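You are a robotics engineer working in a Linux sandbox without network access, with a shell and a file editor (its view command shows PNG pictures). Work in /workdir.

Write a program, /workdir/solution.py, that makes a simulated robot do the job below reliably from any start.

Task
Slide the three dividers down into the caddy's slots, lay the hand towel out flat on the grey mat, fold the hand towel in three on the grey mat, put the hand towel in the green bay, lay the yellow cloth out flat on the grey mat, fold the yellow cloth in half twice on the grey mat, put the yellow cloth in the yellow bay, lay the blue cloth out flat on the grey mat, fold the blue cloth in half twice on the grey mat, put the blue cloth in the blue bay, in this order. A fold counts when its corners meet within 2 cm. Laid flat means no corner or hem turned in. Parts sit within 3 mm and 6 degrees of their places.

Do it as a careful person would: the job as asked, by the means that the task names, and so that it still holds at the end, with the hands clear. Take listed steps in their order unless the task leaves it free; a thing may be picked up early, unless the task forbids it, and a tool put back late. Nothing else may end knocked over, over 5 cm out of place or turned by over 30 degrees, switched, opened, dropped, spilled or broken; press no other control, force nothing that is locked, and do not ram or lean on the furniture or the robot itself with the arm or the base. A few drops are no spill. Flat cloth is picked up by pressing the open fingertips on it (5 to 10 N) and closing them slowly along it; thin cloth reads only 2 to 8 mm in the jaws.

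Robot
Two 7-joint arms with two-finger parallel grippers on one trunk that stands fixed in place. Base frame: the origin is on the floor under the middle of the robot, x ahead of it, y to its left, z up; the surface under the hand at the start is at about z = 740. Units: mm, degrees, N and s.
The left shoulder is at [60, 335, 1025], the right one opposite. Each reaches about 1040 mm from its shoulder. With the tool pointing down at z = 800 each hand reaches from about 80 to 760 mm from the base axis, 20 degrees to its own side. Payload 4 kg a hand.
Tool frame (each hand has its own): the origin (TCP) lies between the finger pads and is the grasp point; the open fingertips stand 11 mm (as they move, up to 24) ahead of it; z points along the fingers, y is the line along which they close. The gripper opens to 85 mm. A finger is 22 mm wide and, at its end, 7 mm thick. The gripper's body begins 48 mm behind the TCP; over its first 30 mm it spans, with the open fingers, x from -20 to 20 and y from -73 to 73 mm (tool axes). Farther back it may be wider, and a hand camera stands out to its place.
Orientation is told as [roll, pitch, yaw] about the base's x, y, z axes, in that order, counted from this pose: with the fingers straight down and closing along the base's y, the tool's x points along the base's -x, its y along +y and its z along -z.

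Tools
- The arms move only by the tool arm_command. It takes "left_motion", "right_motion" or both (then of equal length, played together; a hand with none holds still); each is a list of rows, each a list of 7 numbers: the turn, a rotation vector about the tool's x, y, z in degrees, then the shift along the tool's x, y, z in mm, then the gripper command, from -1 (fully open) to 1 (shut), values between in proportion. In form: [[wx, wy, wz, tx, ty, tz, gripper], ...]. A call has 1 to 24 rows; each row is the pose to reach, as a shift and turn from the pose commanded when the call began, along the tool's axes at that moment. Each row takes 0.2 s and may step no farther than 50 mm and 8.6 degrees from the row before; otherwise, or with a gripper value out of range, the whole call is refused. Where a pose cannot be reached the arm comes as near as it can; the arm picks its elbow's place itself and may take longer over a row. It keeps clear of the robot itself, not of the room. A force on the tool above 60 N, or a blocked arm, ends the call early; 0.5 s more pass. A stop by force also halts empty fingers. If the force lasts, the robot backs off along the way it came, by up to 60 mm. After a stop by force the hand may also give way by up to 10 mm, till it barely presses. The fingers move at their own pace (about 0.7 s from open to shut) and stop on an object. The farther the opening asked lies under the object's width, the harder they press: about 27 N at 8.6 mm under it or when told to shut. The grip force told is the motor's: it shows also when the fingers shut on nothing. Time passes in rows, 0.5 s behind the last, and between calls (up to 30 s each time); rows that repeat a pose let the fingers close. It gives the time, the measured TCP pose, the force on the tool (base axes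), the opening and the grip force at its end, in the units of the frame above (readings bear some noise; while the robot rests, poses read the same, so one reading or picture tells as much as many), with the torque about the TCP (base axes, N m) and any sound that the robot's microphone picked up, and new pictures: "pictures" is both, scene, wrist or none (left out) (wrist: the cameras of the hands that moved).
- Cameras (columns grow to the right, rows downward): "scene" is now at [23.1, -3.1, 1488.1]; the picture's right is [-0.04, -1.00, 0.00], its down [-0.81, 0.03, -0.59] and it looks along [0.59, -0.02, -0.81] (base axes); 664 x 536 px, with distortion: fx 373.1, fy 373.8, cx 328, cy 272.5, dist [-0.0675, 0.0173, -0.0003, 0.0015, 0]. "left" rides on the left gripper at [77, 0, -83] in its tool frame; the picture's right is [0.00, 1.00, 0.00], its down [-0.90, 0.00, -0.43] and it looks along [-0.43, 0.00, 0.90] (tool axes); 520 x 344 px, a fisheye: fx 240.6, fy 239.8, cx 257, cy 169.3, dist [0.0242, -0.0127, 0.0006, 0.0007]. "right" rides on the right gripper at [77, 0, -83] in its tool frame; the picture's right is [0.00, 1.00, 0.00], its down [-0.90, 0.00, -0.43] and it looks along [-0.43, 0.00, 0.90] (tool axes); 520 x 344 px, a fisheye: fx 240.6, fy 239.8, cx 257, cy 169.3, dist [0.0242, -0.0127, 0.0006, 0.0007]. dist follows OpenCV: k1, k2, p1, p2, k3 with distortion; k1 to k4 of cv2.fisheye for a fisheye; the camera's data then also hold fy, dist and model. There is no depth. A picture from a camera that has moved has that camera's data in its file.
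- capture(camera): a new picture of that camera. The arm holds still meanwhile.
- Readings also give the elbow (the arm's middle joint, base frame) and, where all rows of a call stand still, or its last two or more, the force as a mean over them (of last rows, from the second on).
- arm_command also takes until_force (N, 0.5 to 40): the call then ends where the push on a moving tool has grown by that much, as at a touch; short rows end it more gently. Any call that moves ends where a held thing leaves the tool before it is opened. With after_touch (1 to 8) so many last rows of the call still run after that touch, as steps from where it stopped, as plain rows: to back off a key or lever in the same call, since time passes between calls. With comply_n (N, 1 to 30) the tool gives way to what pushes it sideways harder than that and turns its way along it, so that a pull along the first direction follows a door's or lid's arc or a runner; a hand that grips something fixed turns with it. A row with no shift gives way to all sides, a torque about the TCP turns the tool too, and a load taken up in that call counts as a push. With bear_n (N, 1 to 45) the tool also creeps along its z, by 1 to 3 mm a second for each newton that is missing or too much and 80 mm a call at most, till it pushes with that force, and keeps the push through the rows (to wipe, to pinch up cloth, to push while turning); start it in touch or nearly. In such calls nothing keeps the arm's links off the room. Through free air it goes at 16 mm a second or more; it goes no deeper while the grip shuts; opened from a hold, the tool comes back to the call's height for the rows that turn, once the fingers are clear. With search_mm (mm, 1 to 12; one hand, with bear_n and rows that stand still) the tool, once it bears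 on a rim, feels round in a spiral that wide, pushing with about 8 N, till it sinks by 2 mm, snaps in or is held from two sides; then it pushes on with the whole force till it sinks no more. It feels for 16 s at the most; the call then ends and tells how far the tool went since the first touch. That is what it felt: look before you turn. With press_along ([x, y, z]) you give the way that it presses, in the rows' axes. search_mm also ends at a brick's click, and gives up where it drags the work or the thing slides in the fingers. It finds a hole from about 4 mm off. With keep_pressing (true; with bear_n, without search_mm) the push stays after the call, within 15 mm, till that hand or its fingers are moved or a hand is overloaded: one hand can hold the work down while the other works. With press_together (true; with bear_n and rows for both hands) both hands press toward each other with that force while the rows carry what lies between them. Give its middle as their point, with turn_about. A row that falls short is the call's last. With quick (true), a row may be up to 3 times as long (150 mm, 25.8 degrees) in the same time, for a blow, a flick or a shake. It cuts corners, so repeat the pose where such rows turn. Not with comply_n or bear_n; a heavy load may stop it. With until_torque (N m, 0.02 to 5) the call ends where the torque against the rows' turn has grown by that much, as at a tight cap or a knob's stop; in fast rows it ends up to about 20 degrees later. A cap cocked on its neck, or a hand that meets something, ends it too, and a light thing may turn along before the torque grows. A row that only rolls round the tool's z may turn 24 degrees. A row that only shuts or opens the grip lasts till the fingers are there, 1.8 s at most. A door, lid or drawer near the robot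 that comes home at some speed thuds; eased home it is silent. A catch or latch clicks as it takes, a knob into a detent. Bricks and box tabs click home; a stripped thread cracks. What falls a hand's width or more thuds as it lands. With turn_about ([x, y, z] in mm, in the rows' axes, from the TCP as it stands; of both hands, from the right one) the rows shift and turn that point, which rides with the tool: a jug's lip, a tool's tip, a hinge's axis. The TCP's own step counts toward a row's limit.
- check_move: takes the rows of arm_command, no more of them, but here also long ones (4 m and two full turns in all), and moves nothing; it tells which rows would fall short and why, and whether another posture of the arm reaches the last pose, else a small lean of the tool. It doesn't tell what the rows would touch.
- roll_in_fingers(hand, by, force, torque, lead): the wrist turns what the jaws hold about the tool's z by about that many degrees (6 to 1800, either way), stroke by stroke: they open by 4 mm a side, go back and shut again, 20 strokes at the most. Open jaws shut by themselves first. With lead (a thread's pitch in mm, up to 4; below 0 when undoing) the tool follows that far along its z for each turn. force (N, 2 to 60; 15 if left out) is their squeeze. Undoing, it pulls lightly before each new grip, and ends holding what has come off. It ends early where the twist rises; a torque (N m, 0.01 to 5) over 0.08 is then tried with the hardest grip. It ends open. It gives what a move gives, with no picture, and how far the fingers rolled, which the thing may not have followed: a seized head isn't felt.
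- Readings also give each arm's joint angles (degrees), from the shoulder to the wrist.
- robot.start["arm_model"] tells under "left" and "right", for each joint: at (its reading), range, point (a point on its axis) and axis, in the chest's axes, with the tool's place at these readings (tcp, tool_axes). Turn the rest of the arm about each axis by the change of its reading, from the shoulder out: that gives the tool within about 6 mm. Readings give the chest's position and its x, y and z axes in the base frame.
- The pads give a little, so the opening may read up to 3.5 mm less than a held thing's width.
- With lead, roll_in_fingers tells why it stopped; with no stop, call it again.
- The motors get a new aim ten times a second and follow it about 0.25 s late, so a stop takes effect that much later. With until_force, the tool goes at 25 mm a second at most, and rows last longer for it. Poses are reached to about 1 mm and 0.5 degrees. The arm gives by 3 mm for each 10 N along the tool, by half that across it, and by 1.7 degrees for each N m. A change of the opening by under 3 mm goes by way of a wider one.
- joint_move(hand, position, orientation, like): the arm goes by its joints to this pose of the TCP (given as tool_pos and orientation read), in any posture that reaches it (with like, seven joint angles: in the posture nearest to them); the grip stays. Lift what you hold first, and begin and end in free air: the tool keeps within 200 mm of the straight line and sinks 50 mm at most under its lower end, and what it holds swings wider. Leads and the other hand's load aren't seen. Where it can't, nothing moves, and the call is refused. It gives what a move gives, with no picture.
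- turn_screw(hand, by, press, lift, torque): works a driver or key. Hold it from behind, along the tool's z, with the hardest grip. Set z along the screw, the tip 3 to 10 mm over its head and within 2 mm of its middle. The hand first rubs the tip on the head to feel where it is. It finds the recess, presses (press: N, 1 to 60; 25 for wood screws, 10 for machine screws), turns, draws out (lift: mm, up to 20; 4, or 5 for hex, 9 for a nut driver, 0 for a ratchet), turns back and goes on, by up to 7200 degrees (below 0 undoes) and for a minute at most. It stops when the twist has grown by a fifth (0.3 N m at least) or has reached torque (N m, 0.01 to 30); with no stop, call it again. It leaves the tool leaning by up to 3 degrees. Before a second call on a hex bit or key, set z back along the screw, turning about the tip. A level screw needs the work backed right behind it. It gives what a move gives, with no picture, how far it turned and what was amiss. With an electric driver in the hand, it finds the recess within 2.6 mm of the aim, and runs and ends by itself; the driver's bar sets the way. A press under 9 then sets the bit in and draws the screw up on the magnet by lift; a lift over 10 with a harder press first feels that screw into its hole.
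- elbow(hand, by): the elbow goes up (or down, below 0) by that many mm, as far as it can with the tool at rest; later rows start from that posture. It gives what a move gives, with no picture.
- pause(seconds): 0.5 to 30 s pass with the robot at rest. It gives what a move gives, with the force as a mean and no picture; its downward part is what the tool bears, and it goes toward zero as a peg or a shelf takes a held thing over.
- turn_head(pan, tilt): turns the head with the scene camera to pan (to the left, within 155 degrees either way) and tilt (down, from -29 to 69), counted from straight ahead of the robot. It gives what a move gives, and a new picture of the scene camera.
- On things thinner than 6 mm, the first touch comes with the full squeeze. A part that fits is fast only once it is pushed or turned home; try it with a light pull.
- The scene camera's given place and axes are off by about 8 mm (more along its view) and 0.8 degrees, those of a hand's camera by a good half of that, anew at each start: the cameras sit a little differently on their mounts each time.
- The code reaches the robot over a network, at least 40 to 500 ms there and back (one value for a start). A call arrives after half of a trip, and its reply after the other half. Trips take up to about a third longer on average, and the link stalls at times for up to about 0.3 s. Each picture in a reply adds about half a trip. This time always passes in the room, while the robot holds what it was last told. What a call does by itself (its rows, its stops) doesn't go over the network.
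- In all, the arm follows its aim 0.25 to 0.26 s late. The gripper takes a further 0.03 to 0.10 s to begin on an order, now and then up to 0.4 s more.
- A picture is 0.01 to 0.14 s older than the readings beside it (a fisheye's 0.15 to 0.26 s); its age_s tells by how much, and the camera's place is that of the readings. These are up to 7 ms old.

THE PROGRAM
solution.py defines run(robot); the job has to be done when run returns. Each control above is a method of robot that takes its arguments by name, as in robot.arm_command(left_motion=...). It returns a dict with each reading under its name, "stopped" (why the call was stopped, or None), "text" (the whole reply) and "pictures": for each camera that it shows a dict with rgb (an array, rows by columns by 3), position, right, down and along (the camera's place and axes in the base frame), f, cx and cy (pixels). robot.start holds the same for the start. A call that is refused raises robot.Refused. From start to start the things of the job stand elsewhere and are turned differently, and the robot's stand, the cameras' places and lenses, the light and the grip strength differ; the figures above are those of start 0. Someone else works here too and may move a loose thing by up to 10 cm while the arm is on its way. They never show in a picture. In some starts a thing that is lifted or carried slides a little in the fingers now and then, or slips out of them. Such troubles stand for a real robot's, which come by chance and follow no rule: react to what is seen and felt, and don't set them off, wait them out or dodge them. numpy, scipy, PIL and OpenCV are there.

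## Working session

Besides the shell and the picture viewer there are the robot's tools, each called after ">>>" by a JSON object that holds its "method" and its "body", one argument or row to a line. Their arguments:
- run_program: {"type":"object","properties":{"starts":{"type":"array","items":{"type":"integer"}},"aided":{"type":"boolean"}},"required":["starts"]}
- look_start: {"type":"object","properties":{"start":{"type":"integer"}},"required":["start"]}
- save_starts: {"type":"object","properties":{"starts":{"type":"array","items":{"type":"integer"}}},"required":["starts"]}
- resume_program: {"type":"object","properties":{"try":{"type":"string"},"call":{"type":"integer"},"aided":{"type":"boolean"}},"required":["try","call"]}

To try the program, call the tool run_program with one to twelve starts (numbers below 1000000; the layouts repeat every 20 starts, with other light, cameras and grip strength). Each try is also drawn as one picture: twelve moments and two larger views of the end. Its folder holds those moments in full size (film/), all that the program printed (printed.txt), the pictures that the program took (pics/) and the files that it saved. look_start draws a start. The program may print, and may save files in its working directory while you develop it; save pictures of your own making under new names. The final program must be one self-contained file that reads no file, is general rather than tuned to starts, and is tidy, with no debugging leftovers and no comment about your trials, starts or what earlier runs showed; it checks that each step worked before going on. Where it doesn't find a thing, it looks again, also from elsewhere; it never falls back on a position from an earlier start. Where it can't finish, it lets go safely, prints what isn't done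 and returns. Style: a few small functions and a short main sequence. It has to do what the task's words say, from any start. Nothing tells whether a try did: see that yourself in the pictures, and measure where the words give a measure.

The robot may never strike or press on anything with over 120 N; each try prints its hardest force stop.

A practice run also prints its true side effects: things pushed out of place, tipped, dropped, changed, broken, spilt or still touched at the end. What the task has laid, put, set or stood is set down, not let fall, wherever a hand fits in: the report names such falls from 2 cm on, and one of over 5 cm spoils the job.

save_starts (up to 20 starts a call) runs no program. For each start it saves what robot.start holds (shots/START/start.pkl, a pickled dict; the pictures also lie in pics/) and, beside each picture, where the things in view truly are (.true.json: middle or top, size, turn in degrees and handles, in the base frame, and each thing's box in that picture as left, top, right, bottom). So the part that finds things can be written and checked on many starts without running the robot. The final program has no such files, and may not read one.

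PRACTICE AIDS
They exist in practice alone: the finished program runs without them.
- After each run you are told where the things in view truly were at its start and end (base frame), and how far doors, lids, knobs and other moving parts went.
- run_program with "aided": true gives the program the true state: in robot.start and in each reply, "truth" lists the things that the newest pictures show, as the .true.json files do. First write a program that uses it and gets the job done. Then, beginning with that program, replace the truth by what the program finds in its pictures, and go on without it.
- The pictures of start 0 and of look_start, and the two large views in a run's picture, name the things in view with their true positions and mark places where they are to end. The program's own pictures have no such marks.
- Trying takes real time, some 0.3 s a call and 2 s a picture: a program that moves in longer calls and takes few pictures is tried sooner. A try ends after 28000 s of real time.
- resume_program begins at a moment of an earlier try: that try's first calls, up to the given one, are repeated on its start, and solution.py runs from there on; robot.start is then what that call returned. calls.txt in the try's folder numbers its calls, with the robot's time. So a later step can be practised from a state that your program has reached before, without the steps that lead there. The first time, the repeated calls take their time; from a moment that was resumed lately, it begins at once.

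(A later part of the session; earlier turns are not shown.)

View /workdir/view/a.png

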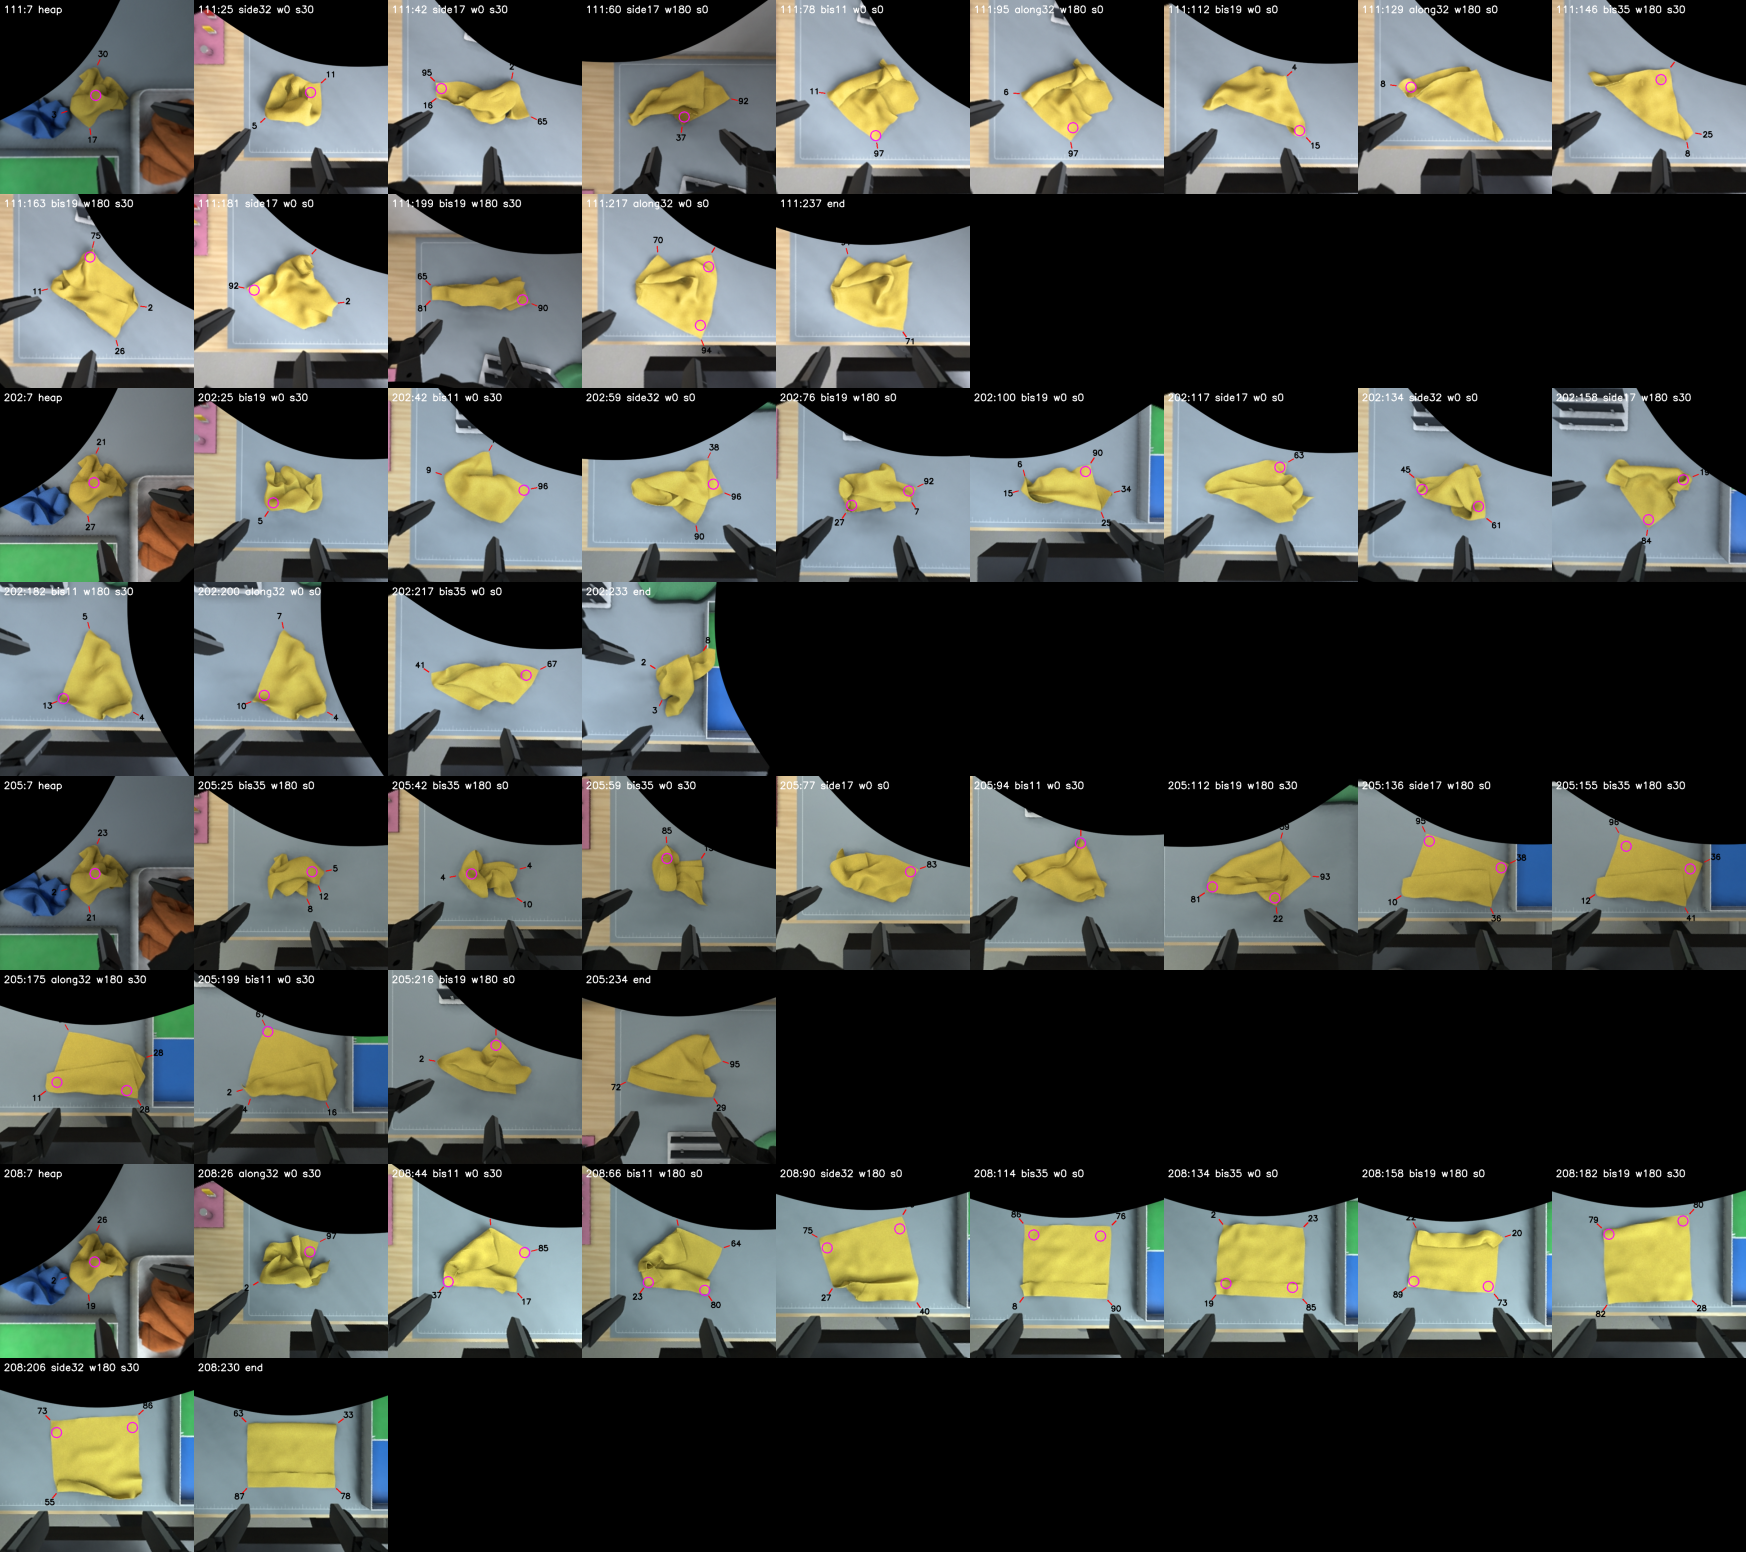

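View /workdir/view/m.png

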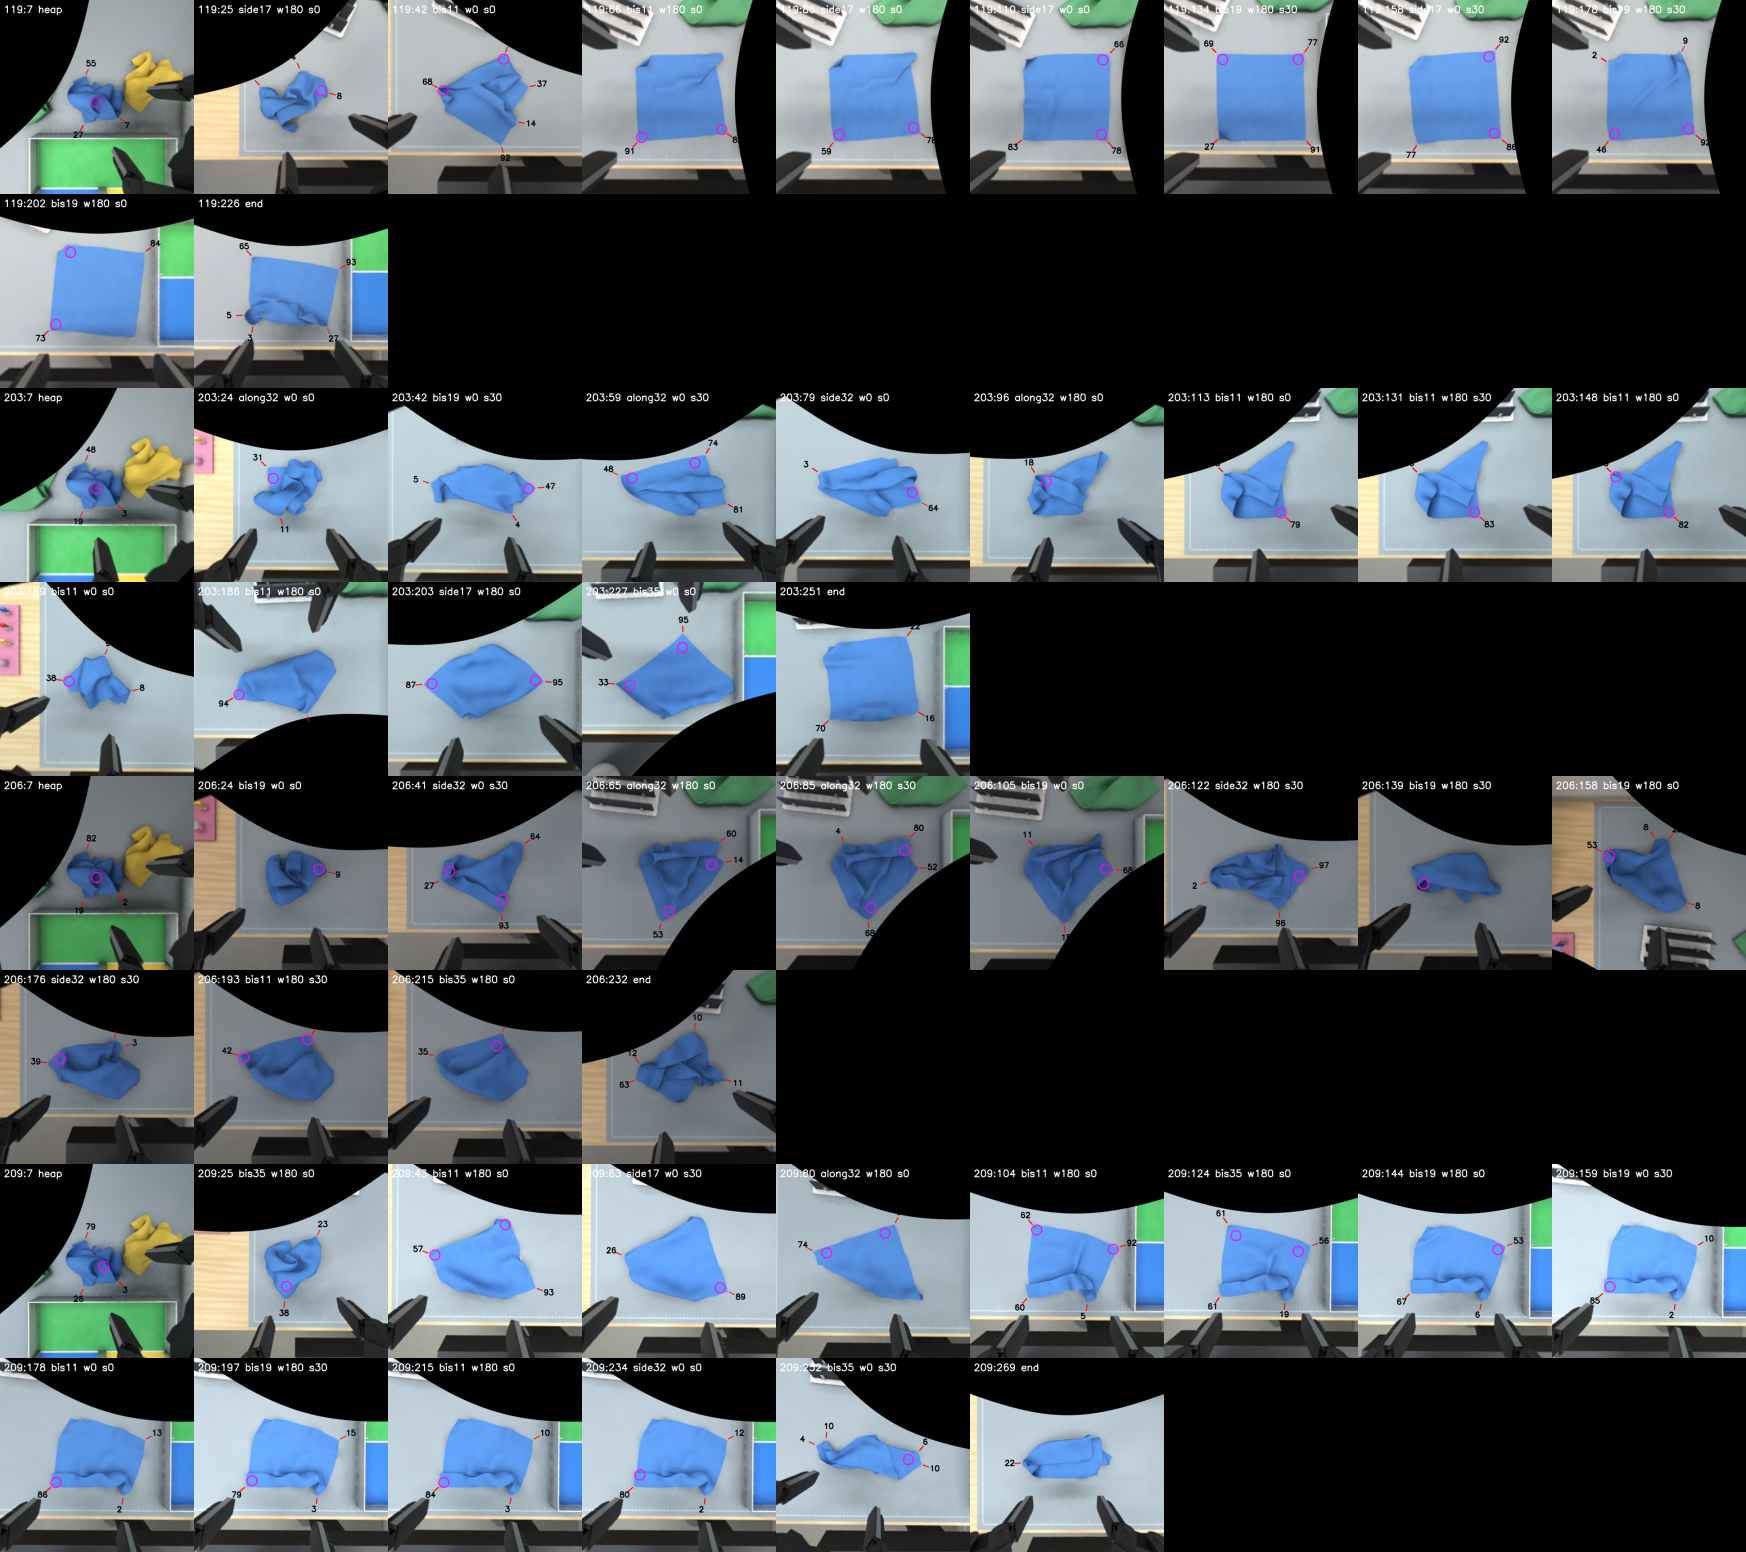

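```bash
cd /workdir; ls; wc -l src/*.py
```

```text
__pycache__
build.sh
exp
old
pics
runs
shots
solution.py
src
start0
tools
view
  135 src/base.py
  192 src/caddy.py
  339 src/cloth.py
   69 src/dev.py
  290 src/dividers.py
  119 src/rig.py
  128 src/vision.py
 1272 total
```

```bash
cd /workdir; cat src/cloth.py
```

```text
# ---------------------------------------------------------------- seeing cloth

SIZES = {"green": (346.0, 246.0), "yellow": (250.0, 250.0), "blue": (250.0, 250.0)}
HUES = {"green": (-0.475, -0.38), "yellow": (0.215, -0.87), "blue": (-0.415, 0.43)}     # against the mat's
Corner = namedtuple("Corner", "tip outward score at")


class Outline:
    """A cloth's outline on the mat, counter-clockwise in steps of 1 mm, with what look like its corners."""

    def __init__(self, mask, points):
        self.mask, self.grid = mask, points
        cell = points[1, 0, 0] - points[0, 0, 0]
        rim = max(cv2.findContours(np.uint8(mask), cv2.RETR_EXTERNAL, cv2.CHAIN_APPROX_NONE)[0], key=len)[:, 0, ::-1]
        rim = ndimage.gaussian_filter1d(points[0, 0] + cell * rim, 1.2, axis=0, mode="wrap")
        rim = np.vstack([rim, rim[:1]])
        rim = rim if cv2.contourArea(np.float32(rim), True) > 0 else rim[::-1]
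        run = np.concatenate([[0], length(np.diff(rim, axis=0)).cumsum()])
        self.rim = np.column_stack([np.interp(np.arange(run[-1]), run, column) for column in rim.T])
        self.area = mask.sum() * cell ** 2
        self.middle = points[mask].mean(0)
        turns = wrap(bearing((np.roll(self.rim, -18, 0) - self.rim).T) - bearing((self.rim - np.roll(self.rim, 18, 0)).T))
        peaks = np.flatnonzero((turns == ndimage.maximum_filter1d(turns, 31, mode="wrap")) & (turns > 35))
        self.corners = sorted((self.corner(at) for at in peaks), key=lambda corner: -corner.score)

    def box(self, yaw=0.0):
        """The least rectangle round the cloth: its pose, turned as near to yaw as it can be, and its sides."""
        middle, _, turn = cv2.minAreaRect(np.float32(self.rim))
        pose = np.array([*middle, yaw + wrap(turn - yaw, 90)])
        return pose, np.ptp(local(pose, self.rim), axis=0)

    def gap(self):
        """How far the outline falls short of that rectangle at the most."""
        corners = cv2.boxPoints(cv2.minAreaRect(np.float32(self.rim)))
        border = np.linspace(corners, np.roll(corners, 1, 0), 30).reshape(-1, 1, 2)
        return length(border - self.rim).min(1).max()

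    def stretch(self, first, last):
        return self.rim.take(range(first, last), 0, mode="wrap")

    def corner(self, at):
        """A cloth's own corner is sharp and square, with straight edges; a fold's is seldom all of that."""
        arms = [self.stretch(at - 34, at - 4)[::-1], self.stretch(at + 5, at + 35)]
        ways = [unit(arm[15:].mean(0) - arm[:15].mean(0)) for arm in arms]
        normals = np.array([(-way[1], way[0]) for way in ways])
        bent = max(np.std(arm @ normal) for arm, normal in zip(arms, normals))
        tip = np.linalg.lstsq(normals, [arm.mean(0) @ normal for arm, normal in zip(arms, normals)], rcond=None)[0]
        blunt = length(self.stretch(at - 10, at + 10) - tip).min()
        angle = np.degrees(np.arccos(np.clip(ways[0] @ ways[1], -1, 1)))
        score = np.exp(-((angle - 90) / 16) ** 2 - (bent / 0.9) ** 2 - (max(blunt - 2, 0) / 2.5) ** 2)
        return Corner(tip if blunt < 4 else self.rim[at], bearing(-ways[0] - ways[1]), score, at)


def likeness(room, view, colour):
    """For each pixel: 0 if it has the mat's hue, 1 if it has this cloth's, under a half for all else."""
    hue, table = hues(view.rgb), at_height(TABLE, room.mat)
    mat = np.median(view.sample(hue, table)[room.free & (view.sample(view.clear, table) > 0.9)], axis=0)
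    along, across = np.moveaxis(local([*mat, bearing(HUES[colour])], hue) / length(HUES[colour]), -1, 0)
    return np.float32(along - 1.5 * np.maximum(np.abs(across) - 0.15, 0)) * view.clear


def cloth_mask(room, view, colour, points, height=3.0):
    """Which points of a grid show the cloth of this colour, outside the caddy."""
    like = view.sample(likeness(room, view, colour), at_height(points, room.mat + height))
    outside = (np.abs(local(room.caddy, points)) > CADDY_HALF + 4).any(-1) & room.on_mat(points, 60)
    core = largest(ndimage.binary_opening((like > 0.7) & outside, iterations=2))
    return ndimage.binary_fill_holes(largest((like > 0.48) & ndimage.binary_dilation(core, iterations=5) & outside))


def spot_cloth(room, colour):
    """A cloth's outline as the head's camera sees it, with the hands out of the way."""
    room.park(*HANDS)
    for turn in (None, (25, 50), (-25, 50), (0, 55)):
        if turn:
            room.rig.last = room.rig.robot.turn_head(pan=turn[0], tilt=turn[1])
        view = room.rig.look("scene")
        mask = cloth_mask(room, view, colour, TABLE, 5)
        if mask.sum() > 100:
            room.map_mat(view, ndimage.binary_dilation(mask, iterations=5))
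            return Outline(mask, TABLE)
    raise Trouble(f"the {colour} cloth is not to be seen")


def view_cloth(room, colour):
    """A cloth's outline as a hand's camera sees it from above."""
    rig, outline = room.rig, spot_cloth(room, colour)
    hand = min(HANDS, key=lambda h: length(outline.middle - SHOULDER[h][:2]))
    for margin in (30, 60, 90):
        poses = []
        for yaw in range(0, 360, 15):
            low, high = np.percentile(local([0, 0, yaw], outline.rim), (0, 100), axis=0)
            middle, half = placed([0, 0, yaw], (low + high) / 2), (high - low) / 2 + margin
            for pitch in (0, 10, 20):
                poses.append(rig.overlook(hand, at_height(middle, room.mat), max(2.25 * half[0], 1.3 * half[1], 230), yaw, pitch, 9))
        pose = min(poses, key=lambda p: 10 * strain(hand, p) + p[2] + 2 * abs(p[4] - 10) + 0.2 * abs(wind(hand, p) - 150))
        rig.swing(hand, pose)
        rig.move({hand: pose}, rest=1)
        view, points = rig.look(hand), grid(outline.middle - 330, outline.middle + 330, 1.0)
        mask = cloth_mask(room, view, colour, points)
        if mask.sum() < 2000:
            outline = spot_cloth(room, colour)
            continue
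        outline = Outline(mask, points)
        outline.view = view
        if view.sample(cv2.erode(view.clear, np.ones((7, 7)), borderValue=0), at_height(outline.rim, room.mat + 3)[None]).min() > 0.5:
            break
    return outline


# ---------------------------------------------------------------- handling cloth

WORK = np.array([410.0, 150.0])     # cloth is laid out as near to here as there is room
Grip = namedtuple("Grip", "aim outward cost")
STYLE = {"kind": "side", "inset": 17, "opening": 50, "roll": 4, "force": 7}


def grips_at(room, hand, point, outward):
    """The two ways for a hand to pinch at a point, with the fingers closing along outward, and what speaks against each."""
    under = placed([*point, outward], grid((-1, -1), (1, 1), 0.25) * (STYLE["opening"] / 2 + 13, 14))
    cramped = 100 * lookup(np.float32(room.blocked), TABLE, under).mean()
    aims = [np.array([*point, room.mat, k * STYLE["roll"], 0, outward + k * 90]) for k in (1, -1)]
    return [Grip(aim, outward, cramped + leaning({hand: aim}, room.mat, 20)[1]) for aim in aims]


def carry(room, course, speed=200.0, **options):
    """Takes the fingertips through a course of aims; a wrist that would meet its stop turns less. Tells why it stopped, or None."""
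    goals = {}
    for aims in course:
        for hand, aim in aims.items():
            before = goals.setdefault(hand, [room.rig.pose(hand)])[-1]
            turn, swing = wrap(aim[5] - before[5]), wrap(np.diff([bearing(p[:2] - SHOULDER[hand][:2]) for p in (before, aim)])[0])
            wound = wind(hand, before) + SIDE[hand] * (turn - swing)
            aim[5] += SIDE[hand] * (np.clip(wound, 38, 328) - wound)
        poses, lack = leaning(aims, room.mat)
        if lack > 20: print("lack", lack, aims, poses)
        for hand, pose in poses.items():
            goals[hand].append(pose)
    return room.rig.move({hand: poses[1:] for hand, poses in goals.items()}, speed, **options)


def tips(rig, hands):
    return {hand: fingertips(rig.pose(hand)) * [1, 1, 1, 0, 0, 1] for hand in hands}


def pinch(room, aims):
    """Presses the open fingertips on the cloth and shuts them slowly."""
    rig, opening = room.rig, STYLE["opening"]
    poses = leaning(aims, room.mat, 20)[0]
    for hand in sorted(poses, key=lambda h: h != "left"):
        rig.swing(hand, shifted(poses[hand], dz=110))
    rig.move({hand: shifted(pose, dz=36) for hand, pose in poses.items()}, opening=opening)
    rig.move({hand: shifted(pose, dz=2) for hand, pose in poses.items()}, speed=25, until_force=4)
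    rig.grip(poses, opening, rows=5, bear_n=STYLE["force"])
    pressed = {h: (rig.pose(h) - p)[:3].round(1).tolist() + [rig.force(h)[2]] for h, p in poses.items()}
    t = _clock[0]
    rig.grip(poses, 0, rows=10, bear_n=STYLE["force"])
    shut = {h: (rig.width(h), rig.last[h + "_grasp_force"]) for h in poses}
    t = _clock[0] - t
    for hand in poses: rig.picture(hand)
    rig.move({hand: shifted(rig.pose(hand), dz=18) for hand in poses}, speed=60, rest=1)
    for h in poses: print("PINCH", h, STYLE, "tilt", poses[h][3:5], "pressed", pressed[h], "t %.1f" % t, "shut", shut[h], "lifted", rig.width(h), rig.last[h + "_grasp_force"])
    check_hold(rig, poses)


def check_hold(rig, hands):
    if min(rig.width(hand) for hand in hands) < 1.0:
        raise Trouble("the cloth is not in the fingers")


def release(room, hands, way):
    """Opens the fingers and leaves along way, which strokes the pinched hem out."""
    rig = room.rig
    rig.grip(hands, 36, rows=2)
    ahead = STYLE.get("stroke", 0) * heading(way)
    rig.move({hand: [shifted(rig.pose(hand), *ahead, 12), shifted(rig.pose(hand), *ahead, 120)] for hand in hands}, speed=150)


def put_down(room):
    """Lowers what the hands still hold, and lets go."""
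    rig = room.rig
    hands = [hand for hand in HANDS if rig.opening[hand] == 0]
    if any(rig.width(hand) > 1 for hand in hands):
        carry(room, [{hand: np.array([*aim[:2], min(aim[2], room.mat + 45), *aim[3:]]) for hand, aim in tips(rig, hands).items()}])
    if hands:
        release(room, hands, 0)


def spread_by_one(room, colour, hand, aim):
    """Lets the cloth hang from one pinch and draws it out along the mat."""
    pinch(room, {hand: aim})
    hang = np.hypot(*SIZES[colour]) - 10
    middle = room.free_spot((120, hang / 2 + 40), WORK)
    start, end = (np.array([middle[0], middle[1] + k * hang / 2 + 25 * (k > 0), room.mat + z, 0, 0, aim[5] + wrap(-aim[5], 180)])
                  for k, z in ((-1, hang + 15), (1, 12)))
    lifted = np.array([*aim[:2] + (start - aim)[:2] * 0.15, start[2] + 25, 0, 0, aim[5]])
    carry(room, [{hand: a} for a in ((aim + lifted) / 2, lifted, (lifted + start) / 2, start)], rest=3)
    check_hold(room.rig, [hand])
    carry(room, [{hand: a} for a in np.linspace(start, end, 5)[1:]], 170)
    release(room, [hand], 90)


def abreast(middle, z, line, span, yaws):
    """Aims for both hands, span apart on a line that points from the right one to the left one."""
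    return {hand: np.array([*middle + SIDE[hand] * span / 2 * heading(line), z, 0, 0, line + yaws[hand]]) for hand in HANDS}


def spread_by_two(room, colour, aims):
    """Lets the cloth hang from two pinches, draws it taut between them and lays it out along the mat."""
    rig, (long, short) = room.rig, SIZES[colour]
    pinch(room, aims)
    apart, middle = (aims["left"] - aims["right"])[:2], (aims["left"] + aims["right"])[:2] / 2
    line, span, top = 90 + wrap(bearing(apart) - 90), max(length(apart) - 30, 90), room.mat + long + 30
    yaws = squared(aims, line)
    spot = room.free_spot((short / 2 + 15, long / 2 + 35), WORK)
    carry(room, [abreast(middle + (spot - middle) * k ** 3, room.mat + (top - room.mat) * min(1.6 * k, 1), line + (90 - line) * k ** 2, span, yaws)
                 for k in (0.3, 0.6, 0.8, 1)], rest=1)
    check_hold(rig, HANDS)
    carry(room, [abreast(spot, top, 90, np.hypot(long, short), yaws)], 25, until_force=2)
    check_hold(rig, HANDS)
    span = length(np.subtract(*tips(rig, HANDS).values())[:3]) - 8
    print("taut", span, [rig.force(h) for h in HANDS])
    rig.picture("scene")
    way, line, depth = STYLE["way"], 90, short
    if long > short and span < short + 10:
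        way, line, depth = 90, 180, long
    hem = STYLE["hem"]
    start, end = spot - (depth / 2 + 25) * heading(way), spot + (depth / 2 - hem) * heading(way)
    course = [abreast(spot, top, 90, span, yaws), abreast((spot + start) / 2, top, (90 + line) / 2, span, yaws)]
    course += [abreast(start + (end - start) * k, room.mat + 10 + (depth - hem + 10) * (1 - k), line, span, yaws) for k in np.linspace(0, 1, 5)]
    carry(room, course[:3], rest=2)
    carry(room, course[3:], 150)
    release(room, HANDS, way)


def corner_grips(room, hand, corner, toward):
    """Ways to pinch a corner; toward is where the other hand pinches."""
    if STYLE["kind"] == "bis" or corner.score < 0.15:
        return grips_at(room, hand, corner.tip - (STYLE["inset"] + 3) * heading(corner.outward), corner.outward)
    turn = min((45, -45), key=lambda k: abs(heading(corner.outward + k) @ unit(toward - corner.tip)) * (1 if STYLE["kind"] == "side" else -1))
    return grips_at(room, hand, corner.tip - STYLE["inset"] * heading(corner.outward + turn) - 15 * heading(corner.outward - turn), corner.outward + turn)


def squared(aims, line):
    """The hands' yaws, counted from line, that have their fingers closing across it."""
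    if STYLE["kind"] == "along": return {hand: wrap(aim[5] - line) for hand, aim in aims.items()}
    return {hand: 180 * (abs(wrap(aim[5] - line)) > 90) for hand, aim in aims.items()}


def pair_grips(room, a, b):
    """The best aims for both hands at two corners, and what speaks against them."""
    if (a.tip - b.tip) @ heading(bearing(a.tip + b.tip) + 80) < 0:
        a, b = b, a
    plans = []
    for left, right in product(corner_grips(room, "left", a, b.tip), corner_grips(room, "right", b, a.tip)):
        aims, apart = {"left": left.aim, "right": right.aim}, (left.aim - right.aim)[:2]
        hanging = abreast((410, 220), room.mat + 200, 90, length(apart) - 30, squared(aims, bearing(apart)))
        plans.append((left.cost + right.cost + 0.3 * length(lacks(hanging, room.mat)) + leaning(aims, room.mat, 20)[1], aims))
    return min(plans, key=lambda plan: plan[0])[::-1]


def promise(colour, outline, a, b):
    """How likely lifting two corners is to spread the cloth."""
    (long, short), span = SIZES[colour], length(a.tip - b.tip)
    straight = min((a.at - b.at) % len(outline.rim), (b.at - a.at) % len(outline.rim)) < span + 12
    edge = 8 if straight and abs(span - long) < 14 else 3 if straight and abs(span - short) < 14 else 0.3 if span > long + 14 else 1
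    return (a.score + 0.1) * (b.score + 0.1) * edge * (span > 130)


def spread_step(room, colour, outline, rng):
    corners = outline.corners[:6]
    pairs = sorted(((promise(colour, outline, a, b) * rng.uniform(0.7, 1.3), a, b) for i, a in enumerate(corners) for b in corners[:i]), key=lambda p: -p[0])
    plans = []
    for worth, a, b in pairs[:4]:
        aims, cost = pair_grips(room, a, b)
        plans.append((worth * np.exp(-cost / 25), aims, (a.score, b.score), cost))
    for corner in corners[:3]:
        hand, grip = min(((h, g) for h in HANDS for g in corner_grips(room, h, corner, outline.middle)), key=lambda hg: hg[1].cost)
        plans.append((0.25 * (corner.score + 0.1) * rng.uniform(0.7, 1.3) * np.exp(-grip.cost / 25), {hand: grip.aim}, (corner.score,), grip.cost))
    worth, aims, scores, cost = max(plans, key=lambda plan: plan[0])
    print("PLAN", round(worth, 2), np.round(scores, 2).tolist(), round(cost), aims)
    draw(outline, "%s%d w%d s%d" % (STYLE["kind"], STYLE["inset"], STYLE["way"], STYLE["stroke"]), aims.values())
    if len(aims) == 2:
        spread_by_two(room, colour, aims)
    else:
        spread_by_one(room, colour, *aims.popitem())


def grab_heap(room, colour, outline):
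    depth = ndimage.distance_transform_edt(outline.mask)
    point = outline.grid[np.unravel_index(depth.argmax(), depth.shape)]
    hand, grip = min(((h, g) for h in HANDS for way in (0, 45, 90, 135) for g in grips_at(room, h, point, way)), key=lambda hg: hg[1].cost)
    draw(outline, "heap", [point])
    spread_by_one(room, colour, hand, grip.aim)


def lies_flat(colour, outline):
    return outline.area > 0.95 * np.prod(SIZES[colour]) and sum(corner.score > 0.15 for corner in outline.corners) == 4


def fold(room, outline, way, flap, hands):
    """Turns a flap of this depth over along way."""
    rig = room.rig
    frame, sides = outline.box(way)
    inset, opening = STYLE["inset"], STYLE["opening"]
    options = []
    for order in (hands, hands[::-1]):
        offsets = [0] if len(hands) == 1 else [sides[1] / 2 - 15, 15 - sides[1] / 2]
        for grips in product(*[grips_at(room, hand, placed(frame, (inset - sides[0] / 2, v)), frame[2] + 180) for hand, v in zip(order, offsets)]):
            aims = {hand: grip.aim for hand, grip in zip(order, grips)}
            later = {hand: shifted(aim, *1.4 * flap * heading(way), 30) for hand, aim in aims.items()}
            options.append((leaning(aims, room.mat, 20)[1] + leaning(later, room.mat)[1], aims))
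    lack, aims = min(options, key=lambda o: o[0])
    print("FOLD", frame, sides, lack, aims)
    draw(outline, "fold %s%d s%d" % (STYLE["kind"], inset, STYLE["stroke"]), aims.values())
    pinch(room, aims)
    rig.picture("scene")
    travel = 2 * flap - opening - 2 * inset + 4
    course = [{hand: shifted(aim * [1, 1, 1, 0, 0, 1], *travel * k * heading(frame[2]), 10 + travel * h) for hand, aim in aims.items()}
              for k, h in ((0.12, 0.2), (0.3, 0.33), (0.5, 0.37), (0.7, 0.3), (0.88, 0.15), (1, 0.02))]
    carry(room, course, 100, rest=1)
    for hand in hands: rig.picture(hand)
    release(room, hands, frame[2])


def shift_bundle(room, outline, way, spot):
    rig = room.rig
    frame, sides = outline.box(way + 180)
    grip = min(grips_at(room, "left", placed(frame, (STYLE["inset"] - sides[0] / 2, 0)), frame[2] + 180), key=lambda g: g.cost)
    draw(outline, "pick %d/%d" % (STYLE["inset"], STYLE["opening"]), [grip.aim])
    pinch(room, {"left": grip.aim})
    hem = STYLE["inset"] + STYLE["opening"] / 2
    hang, aim = sides[0] - hem, grip.aim * [1, 1, 1, 0, 0, 1]
    carry(room, [{"left": shifted(aim, *hang * k * heading(frame[2]), z)} for k, z in ((0.2, 0.7 * hang), (0.6, hang + 20), (0.6, hang + 70))], 100, rest=2)
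    rig.picture("scene"); rig.picture("left")
    start, end = spot - (sides[0] / 2 + 10) * heading(way), spot + (sides[0] / 2 - hem) * heading(way)
    carry(room, [{"left": np.array([*p, room.mat + z, 0, 0, aim[5]])} for p, z in ((start, hang + 60), (start, hang + 25), (end, 14))], 100)
    release(room, ["left"], way)
```

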